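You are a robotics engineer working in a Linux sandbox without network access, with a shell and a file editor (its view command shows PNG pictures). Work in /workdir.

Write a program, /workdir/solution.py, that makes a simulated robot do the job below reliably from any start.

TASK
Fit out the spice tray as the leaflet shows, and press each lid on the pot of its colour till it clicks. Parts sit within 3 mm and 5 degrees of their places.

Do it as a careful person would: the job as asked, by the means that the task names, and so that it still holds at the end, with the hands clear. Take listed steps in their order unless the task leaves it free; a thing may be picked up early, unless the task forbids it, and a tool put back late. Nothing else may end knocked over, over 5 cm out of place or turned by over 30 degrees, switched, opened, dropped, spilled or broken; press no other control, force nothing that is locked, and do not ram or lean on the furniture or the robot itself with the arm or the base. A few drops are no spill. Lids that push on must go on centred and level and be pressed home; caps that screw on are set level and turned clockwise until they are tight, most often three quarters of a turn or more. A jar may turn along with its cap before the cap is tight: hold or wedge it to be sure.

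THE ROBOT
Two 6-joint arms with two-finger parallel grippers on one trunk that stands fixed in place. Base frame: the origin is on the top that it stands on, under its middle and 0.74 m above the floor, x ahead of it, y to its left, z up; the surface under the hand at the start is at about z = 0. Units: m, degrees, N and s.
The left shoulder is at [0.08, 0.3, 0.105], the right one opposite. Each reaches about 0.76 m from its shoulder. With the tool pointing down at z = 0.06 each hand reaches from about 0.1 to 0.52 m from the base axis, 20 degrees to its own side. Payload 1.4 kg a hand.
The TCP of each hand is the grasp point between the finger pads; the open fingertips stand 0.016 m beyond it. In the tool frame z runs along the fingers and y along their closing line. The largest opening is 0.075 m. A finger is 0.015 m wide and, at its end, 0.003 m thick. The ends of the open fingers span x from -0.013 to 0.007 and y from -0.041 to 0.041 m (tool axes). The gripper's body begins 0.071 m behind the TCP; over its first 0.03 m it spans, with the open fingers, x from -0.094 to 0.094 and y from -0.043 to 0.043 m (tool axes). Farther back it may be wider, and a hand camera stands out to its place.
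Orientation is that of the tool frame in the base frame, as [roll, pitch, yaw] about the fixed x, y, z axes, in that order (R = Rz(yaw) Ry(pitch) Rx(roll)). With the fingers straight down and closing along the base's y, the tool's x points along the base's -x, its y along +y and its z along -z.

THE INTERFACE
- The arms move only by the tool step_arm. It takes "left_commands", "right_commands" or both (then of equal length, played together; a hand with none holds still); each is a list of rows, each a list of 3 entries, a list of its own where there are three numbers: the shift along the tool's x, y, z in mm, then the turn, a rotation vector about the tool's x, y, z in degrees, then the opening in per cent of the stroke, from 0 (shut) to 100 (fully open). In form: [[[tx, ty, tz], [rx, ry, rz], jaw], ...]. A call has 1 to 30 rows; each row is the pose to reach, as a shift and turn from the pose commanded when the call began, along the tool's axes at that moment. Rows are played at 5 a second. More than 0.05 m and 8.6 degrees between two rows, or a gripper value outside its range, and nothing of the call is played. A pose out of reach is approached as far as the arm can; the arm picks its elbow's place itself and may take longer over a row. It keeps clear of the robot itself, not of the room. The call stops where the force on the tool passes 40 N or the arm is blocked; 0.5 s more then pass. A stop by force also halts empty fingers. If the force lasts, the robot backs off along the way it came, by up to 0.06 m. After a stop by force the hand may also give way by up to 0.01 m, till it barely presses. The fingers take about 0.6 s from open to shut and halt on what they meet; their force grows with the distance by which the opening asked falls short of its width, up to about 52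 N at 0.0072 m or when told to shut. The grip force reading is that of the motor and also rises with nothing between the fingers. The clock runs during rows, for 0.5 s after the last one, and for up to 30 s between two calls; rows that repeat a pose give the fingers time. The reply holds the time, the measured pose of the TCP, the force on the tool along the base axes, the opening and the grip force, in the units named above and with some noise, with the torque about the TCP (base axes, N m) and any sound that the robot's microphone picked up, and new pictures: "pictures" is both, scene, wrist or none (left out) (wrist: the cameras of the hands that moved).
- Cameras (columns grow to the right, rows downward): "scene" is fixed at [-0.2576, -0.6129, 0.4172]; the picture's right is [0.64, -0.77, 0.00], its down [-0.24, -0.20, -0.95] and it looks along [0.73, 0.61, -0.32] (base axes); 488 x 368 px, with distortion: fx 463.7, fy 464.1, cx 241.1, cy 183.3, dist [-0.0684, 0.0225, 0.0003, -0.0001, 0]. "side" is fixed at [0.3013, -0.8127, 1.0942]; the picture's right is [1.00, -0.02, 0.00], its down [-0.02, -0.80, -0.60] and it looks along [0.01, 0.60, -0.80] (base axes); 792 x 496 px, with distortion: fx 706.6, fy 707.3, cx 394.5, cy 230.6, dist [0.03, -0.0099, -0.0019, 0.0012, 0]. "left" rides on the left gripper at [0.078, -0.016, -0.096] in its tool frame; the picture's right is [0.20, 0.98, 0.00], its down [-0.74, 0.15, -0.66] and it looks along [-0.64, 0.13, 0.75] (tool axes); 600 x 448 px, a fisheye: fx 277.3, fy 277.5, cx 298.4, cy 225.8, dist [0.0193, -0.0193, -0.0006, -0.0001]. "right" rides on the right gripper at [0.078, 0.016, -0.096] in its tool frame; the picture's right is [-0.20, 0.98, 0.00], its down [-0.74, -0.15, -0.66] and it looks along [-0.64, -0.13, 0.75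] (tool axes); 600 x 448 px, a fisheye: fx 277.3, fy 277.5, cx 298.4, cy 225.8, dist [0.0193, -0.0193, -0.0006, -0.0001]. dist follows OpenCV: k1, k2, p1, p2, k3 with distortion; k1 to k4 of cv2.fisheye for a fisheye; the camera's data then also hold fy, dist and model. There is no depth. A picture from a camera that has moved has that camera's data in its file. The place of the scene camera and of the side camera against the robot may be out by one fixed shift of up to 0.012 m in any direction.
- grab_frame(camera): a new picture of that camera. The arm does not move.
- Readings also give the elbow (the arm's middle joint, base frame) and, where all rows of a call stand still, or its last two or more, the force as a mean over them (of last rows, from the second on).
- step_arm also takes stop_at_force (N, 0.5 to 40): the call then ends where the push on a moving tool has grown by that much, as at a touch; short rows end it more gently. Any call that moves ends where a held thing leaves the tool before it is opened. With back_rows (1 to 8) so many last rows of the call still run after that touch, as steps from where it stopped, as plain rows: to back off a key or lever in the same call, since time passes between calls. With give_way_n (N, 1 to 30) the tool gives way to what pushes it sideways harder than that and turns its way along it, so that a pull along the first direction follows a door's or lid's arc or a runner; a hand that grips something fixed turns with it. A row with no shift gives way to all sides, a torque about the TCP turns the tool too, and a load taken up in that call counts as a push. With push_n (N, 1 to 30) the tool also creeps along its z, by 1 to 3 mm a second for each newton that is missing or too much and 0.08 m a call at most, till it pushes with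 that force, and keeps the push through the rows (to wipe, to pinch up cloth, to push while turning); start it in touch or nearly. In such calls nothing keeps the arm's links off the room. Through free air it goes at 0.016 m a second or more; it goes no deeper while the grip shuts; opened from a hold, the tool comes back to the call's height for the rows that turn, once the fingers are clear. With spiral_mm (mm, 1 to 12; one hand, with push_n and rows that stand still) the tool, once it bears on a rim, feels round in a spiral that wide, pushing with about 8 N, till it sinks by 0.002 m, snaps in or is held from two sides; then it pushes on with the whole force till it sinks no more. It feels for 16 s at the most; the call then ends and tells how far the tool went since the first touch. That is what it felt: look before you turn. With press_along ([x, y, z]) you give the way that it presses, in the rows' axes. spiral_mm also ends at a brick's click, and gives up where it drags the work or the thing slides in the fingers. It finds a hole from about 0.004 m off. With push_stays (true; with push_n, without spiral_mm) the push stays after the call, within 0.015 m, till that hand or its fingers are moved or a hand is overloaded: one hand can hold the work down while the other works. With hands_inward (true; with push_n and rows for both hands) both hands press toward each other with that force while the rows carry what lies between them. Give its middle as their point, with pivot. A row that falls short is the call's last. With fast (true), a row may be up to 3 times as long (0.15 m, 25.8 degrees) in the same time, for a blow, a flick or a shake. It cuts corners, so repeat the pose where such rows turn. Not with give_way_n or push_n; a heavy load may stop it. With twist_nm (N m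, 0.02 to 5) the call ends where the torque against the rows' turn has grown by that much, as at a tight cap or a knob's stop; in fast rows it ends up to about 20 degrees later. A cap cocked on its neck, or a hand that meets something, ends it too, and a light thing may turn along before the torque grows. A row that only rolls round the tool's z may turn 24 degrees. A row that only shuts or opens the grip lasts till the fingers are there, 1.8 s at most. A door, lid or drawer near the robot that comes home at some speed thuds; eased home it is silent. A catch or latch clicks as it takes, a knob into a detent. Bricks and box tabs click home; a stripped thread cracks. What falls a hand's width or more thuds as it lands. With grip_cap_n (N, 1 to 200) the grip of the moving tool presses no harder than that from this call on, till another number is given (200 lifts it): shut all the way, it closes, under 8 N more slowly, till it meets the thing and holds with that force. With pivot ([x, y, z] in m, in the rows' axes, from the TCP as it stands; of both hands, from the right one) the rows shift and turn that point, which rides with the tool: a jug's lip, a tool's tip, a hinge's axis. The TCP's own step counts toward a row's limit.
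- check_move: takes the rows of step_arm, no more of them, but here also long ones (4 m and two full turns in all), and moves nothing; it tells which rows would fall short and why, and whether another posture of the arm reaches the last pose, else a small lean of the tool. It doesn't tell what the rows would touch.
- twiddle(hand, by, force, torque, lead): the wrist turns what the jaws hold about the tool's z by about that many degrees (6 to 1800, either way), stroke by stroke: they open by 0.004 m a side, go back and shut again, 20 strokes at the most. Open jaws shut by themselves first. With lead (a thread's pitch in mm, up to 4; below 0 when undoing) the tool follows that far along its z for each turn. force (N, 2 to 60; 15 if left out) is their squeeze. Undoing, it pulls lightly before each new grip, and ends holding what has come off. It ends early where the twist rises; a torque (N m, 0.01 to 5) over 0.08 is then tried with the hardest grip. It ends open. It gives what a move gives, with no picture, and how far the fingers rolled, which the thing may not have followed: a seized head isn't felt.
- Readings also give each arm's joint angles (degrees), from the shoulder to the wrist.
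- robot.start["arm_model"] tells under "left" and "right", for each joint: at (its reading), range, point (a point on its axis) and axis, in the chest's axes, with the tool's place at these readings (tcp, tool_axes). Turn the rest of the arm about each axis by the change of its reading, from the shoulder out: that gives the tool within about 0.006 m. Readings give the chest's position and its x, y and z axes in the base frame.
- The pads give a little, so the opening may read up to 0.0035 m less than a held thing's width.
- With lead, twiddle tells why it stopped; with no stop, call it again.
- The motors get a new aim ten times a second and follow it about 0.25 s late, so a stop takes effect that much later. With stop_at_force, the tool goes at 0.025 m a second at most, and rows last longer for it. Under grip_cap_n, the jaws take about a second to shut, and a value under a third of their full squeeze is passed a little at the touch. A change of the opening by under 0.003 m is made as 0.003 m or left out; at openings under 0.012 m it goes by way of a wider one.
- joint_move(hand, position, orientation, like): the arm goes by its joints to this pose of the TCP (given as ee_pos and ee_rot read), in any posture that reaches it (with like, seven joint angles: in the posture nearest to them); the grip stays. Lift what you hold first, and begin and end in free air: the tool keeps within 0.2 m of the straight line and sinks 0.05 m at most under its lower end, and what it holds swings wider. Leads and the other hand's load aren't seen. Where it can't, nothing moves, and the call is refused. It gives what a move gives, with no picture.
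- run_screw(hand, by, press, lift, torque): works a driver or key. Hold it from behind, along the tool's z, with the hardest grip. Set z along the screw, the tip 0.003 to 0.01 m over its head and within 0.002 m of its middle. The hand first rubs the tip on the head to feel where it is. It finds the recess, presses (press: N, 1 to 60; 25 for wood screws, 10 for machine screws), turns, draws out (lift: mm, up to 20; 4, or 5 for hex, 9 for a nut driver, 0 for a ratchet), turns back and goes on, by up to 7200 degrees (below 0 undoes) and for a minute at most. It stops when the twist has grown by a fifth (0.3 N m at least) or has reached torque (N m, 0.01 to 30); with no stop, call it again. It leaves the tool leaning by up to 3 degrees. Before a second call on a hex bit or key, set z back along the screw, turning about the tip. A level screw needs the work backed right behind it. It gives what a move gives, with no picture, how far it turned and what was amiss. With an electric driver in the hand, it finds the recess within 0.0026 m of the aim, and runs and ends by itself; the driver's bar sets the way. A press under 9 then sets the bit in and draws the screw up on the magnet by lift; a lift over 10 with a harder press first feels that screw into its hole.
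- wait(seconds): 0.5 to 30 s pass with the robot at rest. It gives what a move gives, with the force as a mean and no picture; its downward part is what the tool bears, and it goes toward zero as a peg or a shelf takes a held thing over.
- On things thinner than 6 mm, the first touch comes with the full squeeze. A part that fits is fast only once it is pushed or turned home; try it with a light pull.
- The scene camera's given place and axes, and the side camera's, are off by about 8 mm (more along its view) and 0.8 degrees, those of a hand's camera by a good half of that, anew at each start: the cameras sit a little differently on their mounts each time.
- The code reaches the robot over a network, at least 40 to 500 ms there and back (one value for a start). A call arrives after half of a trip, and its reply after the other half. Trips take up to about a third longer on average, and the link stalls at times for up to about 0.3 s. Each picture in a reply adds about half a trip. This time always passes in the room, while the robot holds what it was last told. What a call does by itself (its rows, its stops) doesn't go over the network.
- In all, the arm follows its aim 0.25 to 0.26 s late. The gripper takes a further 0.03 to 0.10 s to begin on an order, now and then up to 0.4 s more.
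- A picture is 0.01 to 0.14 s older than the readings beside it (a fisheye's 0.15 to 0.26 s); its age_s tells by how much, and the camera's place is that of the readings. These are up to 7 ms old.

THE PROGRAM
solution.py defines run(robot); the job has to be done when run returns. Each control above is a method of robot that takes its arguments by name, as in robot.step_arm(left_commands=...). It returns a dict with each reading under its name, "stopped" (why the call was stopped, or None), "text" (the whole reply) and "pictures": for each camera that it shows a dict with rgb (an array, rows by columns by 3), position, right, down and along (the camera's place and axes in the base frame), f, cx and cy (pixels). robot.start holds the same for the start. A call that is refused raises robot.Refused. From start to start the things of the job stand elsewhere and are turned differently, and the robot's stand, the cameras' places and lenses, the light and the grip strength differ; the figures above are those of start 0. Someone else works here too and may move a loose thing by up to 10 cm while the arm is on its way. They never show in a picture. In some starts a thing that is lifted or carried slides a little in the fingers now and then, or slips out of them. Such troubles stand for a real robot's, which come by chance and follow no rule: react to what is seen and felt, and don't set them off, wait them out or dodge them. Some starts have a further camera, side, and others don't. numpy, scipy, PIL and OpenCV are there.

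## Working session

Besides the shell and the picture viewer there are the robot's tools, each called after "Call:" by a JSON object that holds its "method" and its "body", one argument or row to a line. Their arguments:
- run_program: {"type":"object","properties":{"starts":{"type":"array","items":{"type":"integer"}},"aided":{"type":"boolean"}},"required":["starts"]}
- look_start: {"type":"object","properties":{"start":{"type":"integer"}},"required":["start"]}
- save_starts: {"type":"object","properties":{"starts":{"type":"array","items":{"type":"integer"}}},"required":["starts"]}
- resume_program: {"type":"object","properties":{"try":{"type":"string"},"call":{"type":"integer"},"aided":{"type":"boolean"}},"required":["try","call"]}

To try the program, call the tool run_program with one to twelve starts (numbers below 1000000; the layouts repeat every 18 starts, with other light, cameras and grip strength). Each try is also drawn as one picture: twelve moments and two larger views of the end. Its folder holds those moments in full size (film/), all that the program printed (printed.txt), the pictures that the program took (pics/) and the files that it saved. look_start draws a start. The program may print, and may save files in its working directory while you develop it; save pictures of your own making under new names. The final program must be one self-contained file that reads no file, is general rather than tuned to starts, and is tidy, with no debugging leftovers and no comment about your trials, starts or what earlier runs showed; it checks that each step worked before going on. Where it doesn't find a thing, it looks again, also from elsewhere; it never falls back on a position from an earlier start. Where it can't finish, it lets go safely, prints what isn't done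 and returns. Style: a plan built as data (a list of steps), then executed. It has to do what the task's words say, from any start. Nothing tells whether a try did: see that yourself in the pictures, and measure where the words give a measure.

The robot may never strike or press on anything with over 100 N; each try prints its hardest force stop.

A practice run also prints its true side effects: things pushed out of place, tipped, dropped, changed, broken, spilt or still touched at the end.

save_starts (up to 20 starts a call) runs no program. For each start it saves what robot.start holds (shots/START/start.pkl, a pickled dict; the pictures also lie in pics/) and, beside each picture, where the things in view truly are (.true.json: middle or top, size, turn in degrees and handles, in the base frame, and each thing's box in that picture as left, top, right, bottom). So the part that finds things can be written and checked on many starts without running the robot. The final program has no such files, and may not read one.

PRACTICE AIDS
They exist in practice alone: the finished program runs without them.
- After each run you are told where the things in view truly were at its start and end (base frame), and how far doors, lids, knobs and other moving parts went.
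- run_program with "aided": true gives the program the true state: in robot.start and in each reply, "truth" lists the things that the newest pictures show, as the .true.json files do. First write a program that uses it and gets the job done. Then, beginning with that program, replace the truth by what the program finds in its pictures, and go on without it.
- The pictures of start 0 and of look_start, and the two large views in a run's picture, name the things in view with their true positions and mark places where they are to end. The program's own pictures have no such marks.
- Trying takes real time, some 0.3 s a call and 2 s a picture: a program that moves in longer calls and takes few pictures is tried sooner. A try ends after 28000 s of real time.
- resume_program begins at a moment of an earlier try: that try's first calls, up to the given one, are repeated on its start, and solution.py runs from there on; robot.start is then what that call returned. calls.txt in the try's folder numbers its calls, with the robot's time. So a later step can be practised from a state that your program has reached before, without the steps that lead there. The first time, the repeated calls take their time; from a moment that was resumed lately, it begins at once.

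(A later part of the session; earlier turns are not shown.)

```bash
cd /workdir; cat src/h_bench.py src/i_skills.py src/j_plan.py
```

```text
# ---------------------------------------------------------------- knowing where things are

# Stances of an arm (bearing, radius, height, lean, roll): out of the way, and to look round.
PARKING = (25, 0.22, 0.2, 20)
OUTLOOKS = ((25, 0.22, 0.17, 10, -95), (-5, 0.17, 0.17, 8), (0, 0.29, 0.2, 15),
            (-45, 0.25, 0.19, 12))
# Ways to look at a spot from three sides (lean, roll, share of a distance).
GAZES = ((15, 60, 1), (35, 0, 0.9), (15, -60, 1))
WATCHING = (0.24, 0.28, 0.33, 0.38, 0.43)       # distances from which one hand may watch the other
TRAY_SEEN = 0.47        # the share of the tray's edges that a view has to bear out
WIDE_SPANS = (30, 20, 10, 6, 4, 3, 2, 2)
# Ways in which a held part may have slid (along the tool's x and z, in mm) and turned (degrees).
SLIPS = ((0, 0, 0), (0, 6, 0), (0, 0, 12), (0, 0, -12), (7, 3, 0), (-7, 3, 0), (0, 3, 25), (0, 3, -25))


class Bench:
    """The arms, and what is known of the things before them."""

    def __init__(self, robot, parts):
        self.robot, self.tray, self.parts = robot, make_tray(), parts
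        self.arms = [Arm(robot, side) for side in ("left", "right")]
        self.witness = None     # an arm that watches the other at work
        self.fixtures = [make_post(0 * Z, 600)]
        for arm in self.arms:
            self.fixtures += [make_post(arm.chain.base, 140), make_plate(arm.chain.base)]

    def known(self, *excepted):
        return [thing for thing in self.fixtures + [self.tray] + self.parts
                if thing.pose is not None and thing not in excepted]

    def contents(self, *excepted):
        """The tray and the parts in it."""
        return [thing for thing in self.known(*excepted) if thing.placed]

    def nearest_arm(self, spot):
        """The arm nearest to a spot, of those that hold nothing."""
        return min(self.arms, key=lambda arm: (arm.load is not None, norm(spot - arm.chain.base)))

    def fellow(self, arm):
        return next(other for other in self.arms if other is not arm)

    def park(self, arm):
        pose = arm.stance(*PARKING)
        if distance_between(arm.pose, pose) > 40 * MM:
            arm.follow(route_to(arm, pose, arm.opening, self.known(arm.load)))

    def travel(self, arm, pose, opening=None):
        """Bring an arm to a pose over the top of everything, with the other one parked; return the view."""
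        self.witness = None
        self.park(self.fellow(arm))
        return arm.follow(route_to(arm, pose, opening or 0, self.known(arm.load)), opening, look=True)

    def choose_grasp(self, part, *task, limit=BARRED):
        """The best grasp that costs less than a limit and that the robot can reach, or None."""
        self.witness = None
        for _ in range(15):
            grasp = best_grasp(self.arms, part, *task)
            if not grasp or grasp.cost >= limit:
                break
            self.park(self.fellow(grasp.arm))
            tool = grasp.pose @ grasp.hold
            if all(grasp.arm.can_reach(tool @ shift(depth * Z)) for depth in (3 * MM, -HOVER)):
                return grasp
            LOG("veto", grasp.arm.side, grasp.cost)
            part.tried.append((tool, BARRED))
        return None

    def look_round(self, arm):
        return [self.travel(arm, arm.stance(*outlook), 0) for outlook in OUTLOOKS]

    def clear_for(self, arm, poses):
        """At which poses a hand, with its fingers shut, is well clear of everything."""
        points = arm.outline(poses, 0)
        return ((gaps_to(self.known(arm.load), points) > 20 * MM) & (arm.margin(poses) > 4 * DEG)
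                & (points[..., 2].min(-1) > SAFE_HEIGHT))

    def look_at(self, arm, spot, distance, gazes=GAZES):
        """Look at a spot from several sides, from a distance or as near to it as there is room."""
        views, leans = [], np.arange(-30, 60, 3)
        for lean, roll, share in gazes:
            for extra in (0, 0.04, 0.08):
                poses = arm.gazes(spot, leans, roll, share * distance + extra)
                usable = self.clear_for(arm, poses)
                if usable.any():
                    views.append(self.travel(arm, poses[usable][abs(leans - lean)[usable].argmin()], 0))
                    break
        return views

    def post_witness(self, worker, pose):
        """Bring the worker's fellow, if there is room, to where it sees the face of a divider at a pose.

        A hand's own camera sees a divider that it holds end-on, and cannot tell its height and slant.
        """
        arm = self.fellow(worker)
        spot = origin(pose) + 35 * MM * Z
        poses = np.concatenate([arm.gazes(spot, np.arange(0, 60, 4), roll, distance)
                                for roll, distance in zip(*grid(range(-60, 61, 20), WATCHING))])
        poses = poses[self.clear_for(arm, poses)]
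        sights = origin(poses @ arm.mount) - spot
        busy = worker.outline(worker.pose, worker.width)
        for option in poses[np.argsort(-abs(sights @ pose[:3, 1]) / norm(sights) ** 2)]:
            if norm(arm.outline(option, 0)[:, None] - busy).min() > 70 * MM:
                arm.follow(route_to(arm, option, 0, self.known()), 0)
                self.witness = arm
                break

    def testimony(self):
        """The witness's view, shifted so that it shows the tray just where that is known to be."""
        if not self.witness:
            raise Setback("there is no place from which to watch")
        view = self.witness.glance()
        pose, support = self.fit_tray(view, self.tray.pose)
        note("witness", self.tray, view, pose, support)
        if support < TRAY_SEEN:
            raise Setback("the tray is not clearly seen")
        view.correction = self.tray.pose @ inverse(pose)
        return view

    def tour(self, arm):
        """Look round and then at the tray; return the views and where the tray seems to be."""
        views = self.look_round(arm)
        guess, merit = search(views[-1:], self.tray, self.fixtures)
        if merit < PLAUSIBLE:
            guess, merit = search(views, self.tray, self.fixtures)
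        if guess is None:
            raise Setback("the tray is not in sight")
        guess = nearest_spin(self.tray, guess, turn(Z, -45 * DEG))
        return views + self.look_at(arm, origin(guess) + TRAY_TOP / 2 * Z, 0.255), guess

    def sight_tray(self, views, guess):
        """The sightings of the tray in the last views of a tour."""
        fits = [(view, *fit([view], self.tray, guess, (15, 15, 10, 3, 3, 3), (), WIDE_SPANS))
                for view in views[-4:]]
        sightings = [(view, inverse(view.pose) @ pose) for view, pose, support in fits if support > 0.5]
        if len(sightings) < 2:
            raise Setback("the tray is not clearly seen")
        return sightings

    def survey(self):
        """Calibrate the cameras and the arms, and find everything."""
        for arm in self.arms:
            arm.offsets = np.zeros(6)
            calibrate_camera(arm, self.robot.start["pictures"][arm.side])
        tours, guesses = zip(*map(self.tour, self.arms[::-1]))
        for _ in range(3):
            pose, misfit = calibrate_joints(self.arms, sum(map(self.sight_tray, tours, guesses), []))
            guesses = pose, pose
        if misfit > 3:
            raise Setback("the sightings of the tray do not agree")
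        again, support = self.fit_tray(self.travel(self.arms[1], tours[0][-1].tool), pose)
        LOG("again", distance_between(again, pose) / MM, support)
        if support < TRAY_SEEN or distance_between(again, pose) > 8 * MM:
            raise Setback("the tray has been moved meanwhile")
        self.tray.pose, self.tray.merit = pose, SURE
        self.fixtures += find_leaflet(tours[0] + tours[1]) + find_box(tours[0])
        self.fixtures += [find_board(views, depth, self.known()) for views, depth in zip(tours, (200, 280))]
        self.take_stock(tours[0] + tours[1])

    def take_stock(self, views):
        """Find anew all parts that are not yet in their places, the clearest ones first."""
        loose = [part for part in self.parts if not part.placed]
        for part in loose:
            part.pose, part.merit = None, part.round - (part.colour == "black") / 2
        for bar in (SURE, 0):
            for part in sorted(loose, key=lambda part: -part.merit):
                if part.pose is None:
                    pose, part.merit = search(views, part, self.known(part))
                    part.pose = pose if part.merit > bar else None
                    note("stock", part, views[0], part.pose, part.merit)

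    def find(self, part):
        """Look for a part round where it was last seen, and failing that everywhere."""
        for _ in range(3):
            views, pose, merit = [], None, 0
            if part.pose is not None:
                spot = part.centre * [1, 1, 0] + 25 * MM * Z
                views = self.look_at(self.nearest_arm(spot), spot, 0.15 + part.radius)
            if views:
                pose, merit = search(views, part, self.known(part))
                note("find", part, views[0], pose, merit)
            if merit > (PLAUSIBLE if part.round else 1.5 * PLAUSIBLE):
                part.pose, part.merit = pose, max(merit, SURE)
                if norm(part.centre - spot) < (0.15 if merit > SURE else 0.05):
                    return
            else:
                self.take_stock(views + [view for arm in self.arms for view in self.look_round(arm)])
                if part.merit > SURE:
                    return
        raise Setback(f"the {part.name} is not in sight")

    def find_tray(self):
        """Look for the tray round where it was last seen."""
        arm, centre = self.nearest_arm(self.tray.centre), self.tray.centre
        views = self.look_at(arm, centre, 0.3)
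        if not any(self.confirm_tray(view) for view in views):
            spots = list(origin(scattered(shift(centre), 0.07)))
            pose, merit = search(views, self.tray, self.fixtures, spots)
            note("find", self.tray, views[0], pose, merit)
            if pose is None or not any(self.confirm_tray(view, nearest_spin(self.tray, pose, self.tray.pose))
                                       for view in views):
                raise Setback("the tray is not in sight")

    def confirm(self, part, view):
        """Refine a resting part's pose in a close view; tell whether it is still there."""
        if part.placed:
            return self.confirm_tray(view) and self.confirm_placed(part, view)
        others, masks = self.known(part), [view.masks[False]]
        tilting = 1 if abs(np.sin(2 * tilt_of(part.pose))) < 0.15 else 5
        pose, support = refit([view], part, scattered(part.pose, 4 * MM), (5, 5, 2, tilting, tilting, 4), others)
        merit = merit_of([view], masks, part, pose, others)
        if merit < 1.5 * PLAUSIBLE:
            pose, merit = polish(pose, merit, [view], masks, part, others)
        note("confirm", part, view, pose, support, merit)
        there = merit > PLAUSIBLE or support > 0.52
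        part.pose, part.merit = (pose, SURE) if there else (part.pose, 0)
        return there

    def fit_tray(self, view, guess):
        level = shift(origin(guess) * [1, 1, 0]) @ turn(Z, heading(guess[:3, 0]))
        guesses = np.r_[scattered(level, 4 * MM), scattered(level, 12 * MM)[1:]]
        return refit([view], self.tray, guesses, (5, 5, 2, 0.6, 0.6, 2), self.known(self.tray))

    def confirm_tray(self, view, guess=None):
        """Refine the tray's pose, and with it those of the parts in it."""
        if view.arm.load:
            view.arm.load.pose = view.tool @ view.arm.grip
        pose, self.tray.merit = self.fit_tray(view, self.tray.pose if guess is None else guess)
        note("tray", self.tray, view, pose, self.tray.merit)
        if self.tray.merit >= TRAY_SEEN:
            motion = pose @ inverse(self.tray.pose)
            for thing in self.contents(view.arm.load):
                thing.pose = motion @ thing.pose
        return self.tray.merit >= TRAY_SEEN

    def confirm_placed(self, part, view):
        """Refine where a round part stands in the tray, at the height that it has there."""
        pose, support = refit([view], part, scattered(part.pose, 2 * MM), (2, 2, 0.1, 0.1, 0.1, 0.1),
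                              self.known(part), self.tray.pose)
        note("placed", part, view, pose, support)
        there = support > 0.33 and norm(origin(pose - part.pose)) < 8 * MM
        part.pose = pose if there else part.pose
        return there

    def confirm_load(self, view, *more):
        """See how the held part lies between the pads; it counts as moved only on clear evidence."""
        arm, part, views = view.arm, view.arm.load, [view, *more]
        if not arm.holds():
            return False
        pose, others = view.tool @ between_pads(part, arm.grip), self.contents(part)
        support = fit(views, part, pose, [0.01] * 6, others, (2,))[1]
        if support < 0.9:
            guesses = [view.tool @ shift([x * MM, 0, z * MM]) @ turn(Y, pitch * DEG, PINCH)
                       @ inverse(view.tool) @ pose for x, z, pitch in SLIPS]
            moved, backing = refit(views, part, guesses, (3, 0.15, 3, 0.1, 5, 0.1), others, view.tool)
            leap = norm(carry(moved, part.corners) - carry(pose, part.corners)).max()
            if backing > support + (0.02 if more else 0.05 + leap / (60 * MM)):
                pose, support = moved, backing
        note("load", part, view, pose, support)
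        if support > 0.3:
            arm.grip, part.pose = inverse(view.tool) @ pose, pose
        return support > 0.3


def between_pads(part, grip):
    """A part's pose in the tool's frame, centred and squared as the flat pads hold it."""
    up = unit(grip[:3, 2] * [1, 0, 1])
    across = Y * np.sign(grip[1, 1]) if not part.round else unit(grip[:3, 1] - up * dot(up, grip[:3, 1]))
    axes = np.stack([np.cross(across, up), across, up], -1)
    middle = origin(grip @ shift(part.middle)) * [1, 0, 1]
    return frame(axes, middle) @ shift(-part.middle)


def note(*details):
    pass


# ---------------------------------------------------------------- moving parts

DIRECT_COST = 12        # the cost above which a part is first stood up on a free spot


def lift(arm):
    """Raise the hand straight up, or else back it off along its fingers; return the view."""
    pose = shift(HOVER * Z) @ arm.pose
    if arm.margin(pose) < 0:
        pose = arm.pose @ shift(-HOVER * Z)
    return arm.go(pose, look=True)


def approach(bench, grasp):
    """Bring the open hand to just short of a grasp; return the view from there."""
    return bench.travel(grasp.arm, grasp.pose @ grasp.hold @ shift(-HOVER * Z), grasp.opening)


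def grip(bench, part, grasp, view):
    """Go on to shut the fingers on a part, steering by the camera."""
    arm, pose = grasp.arm, grasp.pose
    for height in (15 * MM, 0):
        if not bench.confirm(part, view):
            raise Setback(f"the {part.name} is not where it was")
< truncated lines 301-403 >
...of the held part against its place, from views that show both."""
    check_tray(bench, view)
    if not bench.confirm_load(view, *[bench.testimony()] if bench.witness else []):
        raise Setback(f"the {view.arm.load.name} has slipped")
    miss = inverse(bench.tray.pose @ place) @ view.arm.load.pose
    LOG("measure", md(to_step(miss)), "F", view.arm.read("contact_force"))
    return miss


def over(bench, arm, place, height):
    """The tool's pose that has the held part at a height over its place."""
    return bench.tray.pose @ place @ shift(height * Z) @ inverse(arm.grip)


def steer(bench, arm, place, height):
    """Move the held part to a height over its place; return the view from there."""
    view = arm.go(over(bench, arm, place, height), look=True, pace=0.3)
    measure(bench, view, place)
    return view


def align(bench, arm, place, height, tolerance):
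    """Hold the part still at a height over its place, as the camera shows it."""
    for _ in range(4):
        arm.settle(over(bench, arm, place, height), 0.7 * tolerance, origin(arm.grip))
        miss = origin(measure(bench, arm.look(), place)) - height * Z
        if norm(miss * [1, 1, 0.5]) < tolerance:
            break


def press(arm, pose, force, pace=0.2):
    """Push the held part straight down with a force; the pose is the tool's where it comes to bear."""
    arm.go(arm.loaded(pose, -force * Z, origin(pose @ shift(PINCH))), gain=0, pace=pace)
    LOG("press", force, arm.read("contact_force"), "snap" in arm.reply["text"], md(to_step(inverse(pose) @ arm.pose)))


def leave(bench, arm, place):
    """Let the held part go at its place, and return the view from above it."""
    part = arm.load
    arm.ease()
    release(arm)
    view = lift(arm)
    part.pose = bench.tray.pose @ place
    return view


def miss_of(bench, part, view, place):
    """How far a part that stands in the tray is from its place, in the tray's axes."""
    check_tray(bench, view)
    part.pose = bench.tray.pose @ beside(bench, part, place)
    if not bench.confirm_placed(part, view):
        raise Setback(f"the {part.name} is not seen in its place")
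    miss = origin(beside(bench, part, place) - place)
    LOG("MISS", part.name, miss / MM, view.arm.read("contact_force"))
    return miss


def beside(bench, part, place):
    """A place in the tray, shifted level to where a part is."""
    return shift(origin(inverse(bench.tray.pose) @ part.pose - place) * [1, 1, 0]) @ place


# ---------------------------------------------------------------- dividers

CREEP = 0.03
RIM = TRAY_TOP - TRAY_FLOOR
FLUSH = 2.2 * MM        # how far an end of a divider may stand proud


def ends_of(divider):
    """The lower corners of a divider: the one near the hand's camera, and the far one."""
    return divider.corners[:, 0].max() * np.array([-X, X])


def thread(bench, arm, place):
    """Slide the held divider's far end into its groove, then swing the near end into its own."""
    ends = ends_of(arm.load)

    def slanted(ahead, far, near, sway=0.0, swing=0.0):
        """The tool's pose with the lower corners so far over the rim (all in mm)."""
        corner = shift(ends[1] + RIM * Z + np.array([ahead, sway, far]) * MM)
        angles = np.arcsin(np.array([-swing, near - far]) * MM / norm(2 * ends[1]))
        return (bench.tray.pose @ place @ corner @ turn(Z, angles[0]) @ turn(Y, angles[1])
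                @ shift(ends[0]) @ inverse(arm.grip))

    def move(*poses, gain=0.0, pace=2 * CREEP):
        """Move, and return how far the near and the far corner are from their grooves' mouths (mm)."""
        miss = measure(bench, arm.go(*poses, look=True, gain=gain, pace=pace), place)
        near, far = (carry(miss, ends) - ends - RIM * Z) / MM
        far[0] -= far[2] * miss[0, 2]
        LOG("CORNERS near", near, "far", far)
        return near, far

    near, far = move(slanted(-10, 8, 28), gain=1, pace=0.3)
    sway, swing = 7, 0
    for _ in range(18):
        if far[2] > -2 or far[0] > 2.5:         # the far end is not down inside the tray
            arm.go(shift(8 * MM * Z) @ arm.target, slanted(-10, 8, 28), gain=0, pace=0.3)
            near, far = move(slanted(-10, -7, 15), gain=1, pace=0.3)
            swing = 0
        elif far[0] < -5.5:                     # it has not reached the wall
            near, far = move(slanted(2, -7, 15), gain=0.7)
        elif far[0] < -2:                       # it bears on the wall beside the groove
            sway = min(sway + 3, 22)
            near, far = move(slanted(2, -7, 15, -np.sign(far[1]) * sway), slanted(2, -7, 15), pace=CREEP)
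        elif near[2] > 7:                       # it is in, and the near end is still high
            near, far = move(slanted(5, -8, 3), pace=0.3)
        elif near[2] > -2.5:                    # the near end hovers over the rim or bears on it
            swing = np.clip(swing - near[1] - 3 * np.sign(near[1]) * (near[2] < 1), -10, 10)
            near, far = move(slanted(5, -13, -5, 0, swing))
        else:
            arm.go(slanted(0, -12, -12), gain=0, pace=0.1)
            return
    raise Setback(f"the {arm.load.name} does not find its grooves")


def slot(bench, step):
    """Set a divider into its grooves and slide it down."""
    if step.part.placed:
        return
    arm, place = bring(bench, step)
    bench.post_witness(arm, bench.tray.pose @ place)
    thread(bench, arm, place)
    step.part.placed = True
    for force in (2, 3, 5):
        press(arm, over(bench, arm, place, 0), force, 0.1)
        if carry(measure(bench, arm.look(), place), ends_of(step.part))[:, 2].max() < FLUSH:
            break
        arm.go(*scattered(arm.target, 8 * MM)[::-1], gain=0, pace=0.2)
    leave(bench, arm, place)


def poke(bench, part, spot):
    """Press with shut fingers on a part's upper edge, at a pose given in the tray's frame."""
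    tools = (spot @ spins(part, 2)[:, None] @ turn(Y, np.arange(-30, 31, 10) * DEG)
             @ FINGERS_DOWN @ shift(-FINGERTIP)).reshape(1, -1, 4, 4)
    plans = [(arm, *best_poses(arm, bench.tray.pose @ shift(4 * MM * Z) @ tools, HOVER * Z, 0,
                               *surroundings(bench, part))) for arm in bench.arms]
    arm, _, (choice,) = min(plans, key=score_of)
    tool = tools[0, choice]
    check_tray(bench, bench.travel(arm, bench.tray.pose @ shift(HOVER * Z) @ tool, 0))
    arm.settle(bench.tray.pose @ shift(5 * MM * Z) @ tool, 1 * MM, FINGERTIP)
    press(arm, bench.tray.pose @ tool, 8, 0.1)
    arm.ease()
    lift(arm)
    return arm


def tamp(bench, step):
    """See from the side that a divider is fully down, and press on its higher end till it is."""
    part, worker = step.part, bench.arms[0]
    for _ in range(8):
        home = bench.tray.pose @ step.place
        if not bench.witness:
            bench.park(worker)
            bench.post_witness(worker, home)
        pose, support = refit([bench.testimony()], part, home @ shift(np.outer((0, 5, 12, 20), MM * Z)),
                              (0.3, 0.1, 4, 0.1, 3, 0.1), bench.known(part), home)
        heights = carry(inverse(home) @ pose, ends_of(part))[:, 2]
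        LOG("HEIGHTS", heights / MM, support)
        if support < 0.3:
            raise Setback(f"the {part.name} is not seen in its grooves")
        if heights.max() < FLUSH:
            part.pose = home
            return
        share = np.clip((heights[1] - heights[0]) / (4 * MM), -0.6, 0.6)
        worker = poke(bench, part, inverse(bench.tray.pose) @ pose @ shift(share * ends_of(part)[1] + RIM * Z))
    raise Setback(f"the {part.name} does not go fully down")


# ---------------------------------------------------------------- pots and lids

PLAY = 5.8 * MM         # how far from the middle of its cell a pot can stand
# Where to try a lid, from its seeming seat.  The camera judges worst along its line of sight, x.
NUDGES = np.array([0 * X, 3 * X, 5 * X, -3 * X, 2.5 * Y, -2.5 * Y]) * MM


def inspect(bench, step):
    """Look from several sides whether a pot that was let go stands in its cell."""
    pot = step.part
    pot.pose = bench.tray.pose @ beside(bench, pot, step.place)
    views = bench.look_at(bench.nearest_arm(pot.centre), pot.centre, 0.18)
    if not any(bench.confirm_tray(view) and bench.confirm_placed(pot, view) for view in views):
        pot.placed = False
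        raise Setback(f"the {pot.name} does not stand in its cell")


def stand(bench, step):
    """Lower a pot into the middle of its cell."""
    pot = step.part
    if pot.placed:
        return inspect(bench, step)
    arm, place = bring(bench, step)
    align(bench, arm, place, RIM + 4 * MM, 1.5 * MM)
    arm.settle(over(bench, arm, place, 3 * MM), 1 * MM, origin(arm.grip), gain=0)
    if distance_between(arm.pose, over(bench, arm, place, 3 * MM)) > 10 * MM:
        raise Setback(f"the {pot.name} is caught on the rim of its cell")
    pot.placed = True
    arm.go(shift(-4 * MM * Z) @ arm.target, gain=0, pace=0.2)
    miss_of(bench, pot, leave(bench, arm, place), place)


def centre(bench, arm, place, home):
    """Let the pot bear on the floor, held by its lid, and shift it till it stands in the middle of its cell."""
    lid = arm.load
    for _ in range(5):
        press(arm, home, 2)
        view = arm.look()
        if not 1.3 * MM < norm(miss_of(bench, lid, view, place)) < PLAY:
            break
        arm.grip = inverse(view.tool) @ lid.pose
        arm.ease()
        arm.settle(over(bench, arm, place, 2 * MM), 0.8 * MM, origin(arm.grip), gain=0)
        home = shift(-2 * MM * Z) @ arm.target


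def clicks(bench, arm, pot, home):
    """Press the held lid home and tell whether it is fast: it was heard to click, or the pot comes up with it."""
    for force in (21, 26):
        press(arm, home, force)
        if "snap" in arm.reply["text"]:
            return True
    view = arm.go(home, shift(12 * MM * Z) @ home, look=True, gain=0, pace=0.3)
    measure(bench, view, np.eye(4))
    hanging, standing = (
        refit([view], pot, [pose], (1, 1, 1, 1, 1, 1), bench.known(pot))[1]
        for pose in (arm.load.pose @ shift((PLUG_DEPTH - POT_HEIGHT) * Z), pot.pose))
    arm.go(home, gain=0, pace=0.2)
    return hanging > standing


def cap(bench, step):
    """Set a lid on its pot and press it till it clicks; as long as it lands on the rim, try beside."""
    lid, pot = step.part, step.base
    if lid.placed:
        return
    arm, place = bring(bench, step)
    bench.confirm_placed(pot, steer(bench, arm, place, 28 * MM))    # in some holds the lid hides it
    seat = beside(bench, pot, place)
    steer(bench, arm, seat, 16 * MM)
    for nudge in NUDGES:
        align(bench, arm, seat @ shift(nudge), PLUG_DEPTH + 3 * MM, 1.2 * MM)
        home = shift(-(PLUG_DEPTH + 3 * MM) * Z) @ arm.target
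        press(arm, home, 2, 0.1)
        if abs(measure(bench, arm.look(), seat)[2, 3]) < 3.2 * MM and clicks(bench, arm, pot, home):
            break
        arm.go(shift(12 * MM * Z) @ home, gain=0, pace=0.3)
    else:
        raise Setback(f"the {lid.name} does not go on its pot")
    lid.placed, pot.pose = True, bench.tray.pose @ shift((PLUG_DEPTH - POT_HEIGHT) * Z) @ place
    centre(bench, arm, place, home)
    leave(bench, arm, place)


def trim(bench, step):
    """See that a capped pot stands in the middle of its cell, and shift it there if it does not."""
    lid = step.part
    grasp = bench.choose_grasp(lid, goals_of(bench, step), *surroundings(bench, lid), True)
    if not grasp:
        raise Setback(f"the {lid.name} cannot be reached")
    arm, view = grasp.arm, approach(bench, grasp)
    place = nearest_spin(lid, step.place, inverse(bench.tray.pose) @ grasp.pose)
    for _ in range(3):
        if norm(miss_of(bench, lid, view, place)) < 1.8 * MM:
            return
        grip(bench, lid, grasp, view)
        centre(bench, arm, place, arm.target)
        view = leave(bench, arm, place)
    raise Setback(f"the {step.base.name} is not in the middle of its cell")


# ---------------------------------------------------------------- setbacks

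def recover(bench, afresh):
    """Get the hands up and clear, note a part that has left them as lost, and see to the tray.

    Afresh, a held part is put down, so that it is taken with a new hold.
    """
    bench.witness = None
    for arm in bench.arms:
        arm.ease()
        if arm.load:
            arm.squeeze(0)
            arm.load.dropped = arm.width < 1.5 * MM
            if arm.load.dropped or arm.load.placed:
                release(arm)
        view = lift(arm) if origin(arm.pose)[2] < 0.1 else arm.look()
        if arm.load and (not bench.confirm_load(view) or afresh):
            set_aside(bench, arm)
    if bench.tray.pose is not None and bench.tray.merit < TRAY_SEEN:
        bench.find_tray()


def withdraw(bench):
    """Put down what the hands still hold, and park them."""
    for arm in bench.arms:
        if arm.load:
            set_aside(bench, arm)
        bench.park(arm)


# ---------------------------------------------------------------- the job

TRIES = 9


@dataclass
class Step:
    skill: callable
    part: Thing
    place: np.ndarray       # the part's pose in the tray's frame
    base: Thing = None      # the pot that a lid goes on


def make_plan():
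    """The steps of the leaflet, in its order."""
    dividers = [Step(slot, make_divider("long divider"), shift(TRAY_FLOOR * Z))]
    dividers += [Step(slot, make_divider("short divider"),
                      shift([x * CELL_PITCH, 0, TRAY_FLOOR]) @ turn(Z, 90 * DEG)) for x in (0.5, -0.5)]
    pots = [Step(stand, make_pot(colour), shift([x * CELL_PITCH, y * CELL_PITCH, TRAY_FLOOR]))
            for colour, y, x in zip(COLOURS, *grid((0.5, -0.5), (1, 0, -1)))]
    lids = [Step(cap, make_lid(pot.part.colour), pot.place @ shift((POT_HEIGHT - PLUG_DEPTH) * Z), pot.part)
            for pot in pots]
    dividers = [step for divider in dividers for step in (divider, replace(divider, skill=tamp))]
    return dividers + pots + lids + [replace(lid, skill=trim) for lid in lids]


def persist(bench, action, *arguments):
    """Do an action; after a setback, recover and do it again.  Tell whether it got done."""
    for attempt in range(TRIES):
        try:
            if attempt:
                recover(bench, afresh=attempt % 3 == 0)
            action(bench, *arguments)
            return True
        except (Setback, bench.robot.Refused) as setback:
            print(f"setback: {setback}")
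            LOG("SETBACK", setback)
    return False


def run(robot):
    plan = make_plan()
    bench = Bench(robot, list(dict.fromkeys(step.part for step in plan)))
    if persist(bench, Bench.survey):
        MARK(bench, plan)
        while plan and persist(bench, plan[0].skill, plan[0]):
            plan.pop(0)
            MARK(bench, plan)
    undone = ", ".join(f"{step.skill.__name__} the {step.part.name}" for step in plan)
    print(f"not done: {undone}" if plan else "all steps are done")
    persist(bench, withdraw)
```

```bash
cd /workdir; sed -n 18,130p src/i_skills.py
```

```text
def grip(bench, part, grasp, view):
    """Go on to shut the fingers on a part, steering by the camera."""
    arm, pose = grasp.arm, grasp.pose
    for height in (15 * MM, 0):
        if not bench.confirm(part, view):
            raise Setback(f"the {part.name} is not where it was")
        pose = nearest_spin(part, part.pose, pose)
        change = to_step(inverse(grasp.pose) @ pose)
        if norm(change[:3]) > 18 * MM or norm(change[3:]) > 12 * DEG:
            raise Setback(f"the {part.name} lies otherwise than it seemed")
        if height:
            view = arm.go(pose @ grasp.hold @ shift(-height * Z), look=True)
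    arm.settle(pose @ grasp.hold, 1.5 * MM, PINCH)
    if distance_between(arm.pose, pose @ grasp.hold) > 7 * MM:
        raise Setback(f"the hand does not get to the {part.name}")
    arm.load, arm.grip, arm.span = part, between_pads(part, inverse(arm.pose) @ pose), grasp.width
    part.merit = 0
    arm.squeeze(0)
    LOG("grasp miss", md(to_step(arm.grip @ grasp.hold)), "width", arm.width, arm.read("grip_force"))
    if not arm.holds():
        release(arm)
        raise Setback(f"the fingers missed the {part.name}")


def take(bench, part, grasp):
    """Pick a part up; return the arm that holds it."""
    part.tried.append((grasp.pose @ grasp.hold, 8))
    grip(bench, part, grasp, approach(bench, grasp))
    if not bench.confirm_load(lift(grasp.arm)):
        raise Setback(f"the {part.name} is not in the hand")
    return grasp.arm


def release(arm):
    arm.squeeze(release_width(max(arm.span, arm.width)))
    arm.load.pose = arm.pose @ arm.grip
    arm.load = None


def surroundings(bench, part):
    """The things that the hand has to come close to in the tray, and all the others."""
    close = [bench.tray] + [other for other in bench.parts if other.placed and not other.round]
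    return close, bench.known(part, *close)


def goals_of(bench, step):
    poses = bench.tray.pose @ step.place @ spins(step.part, 36)
    return poses, np.zeros(len(poses))


def set_aside(bench, arm):
    """Put the held part down on a free spot, as nearly upright as the hold allows."""
    part, others = arm.load, bench.known(arm.load)
    goals = resting_goals(bench.arms, part, others)
    (cost,), (goal,) = best_puts(arm, part, inverse(arm.grip)[None], arm.span, goals, [], others)
    LOG("aside", cost, origin(goal) / MM, tilt_of(goal) / DEG)
    if cost == np.inf:
        raise Setback(f"there is no way to put the {part.name} down")
    if not bench.confirm_load(bench.travel(arm, shift(HOVER * Z) @ goal @ inverse(arm.grip))) and not arm.holds():
        raise Setback(f"the {part.name} has slipped")
    arm.go(goal @ inverse(arm.grip), pace=0.3)
    arm.go(arm.loaded(arm.target, -1.5 * Z, part.centre), gain=0, pace=0.3)
    release(arm)
    arm.go(arm.pose @ shift(-HOVER * Z), opening=STROKE)
    part.merit = 0 if part.round else SURE


def fetch(bench, step):
    """Get a part into a hand that can bring it to its place; stand it elsewhere first if need be."""
    part = step.part
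    for _ in range(4):
        if part.merit < SURE:
            bench.find(part)
        close, others = surroundings(bench, part)
        grasp = bench.choose_grasp(part, goals_of(bench, step), close, others, True, limit=DIRECT_COST)
        LOG("plan", part.name, grasp and (grasp.arm.side, round(grasp.cost, 1)))
        if grasp:
            return take(bench, part, grasp)
        task = part, resting_goals(bench.arms, part, close + others), [], close + others, False
        detour = bench.choose_grasp(*task) or bench.choose_grasp(*task, 8 * MM)
        LOG("detour", part.name, detour and (detour.arm.side, round(detour.cost, 1), detour.width, detour.opening))
        if not detour:
            break
        set_aside(bench, take(bench, part, detour))
    part.merit = 0
    raise Setback(f"the {part.name} cannot be grasped")


def bring(bench, step):
    """Hold a part over its place; return the arm and the place, turned as suits the hold."""
    arm = next((arm for arm in bench.arms if arm.load is step.part), None) or fetch(bench, step)
    (cost,), (goal,) = best_puts(arm, step.part, inverse(arm.grip)[None], arm.span,
                                 goals_of(bench, step), *surroundings(bench, step.part))
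    LOG("put", cost)
    if cost == np.inf:
        set_aside(bench, arm)
        raise Setback(f"the {step.part.name} is not held as it has to be")
    place = inverse(bench.tray.pose) @ goal
    measure(bench, bench.travel(arm, shift((HOVER + 5 * MM) * Z) @ goal @ inverse(arm.grip)), place)
    return arm, place


def check_tray(bench, view):
    if not bench.confirm_tray(view):
        raise Setback("the tray is not where it was")


def measure(bench, view, place):
    """The pose of the held part against its place, from views that show both."""
    check_tray(bench, view)
    if not bench.confirm_load(view, *[bench.testimony()] if bench.witness else []):
        raise Setback(f"the {view.arm.load.name} has slipped")
```

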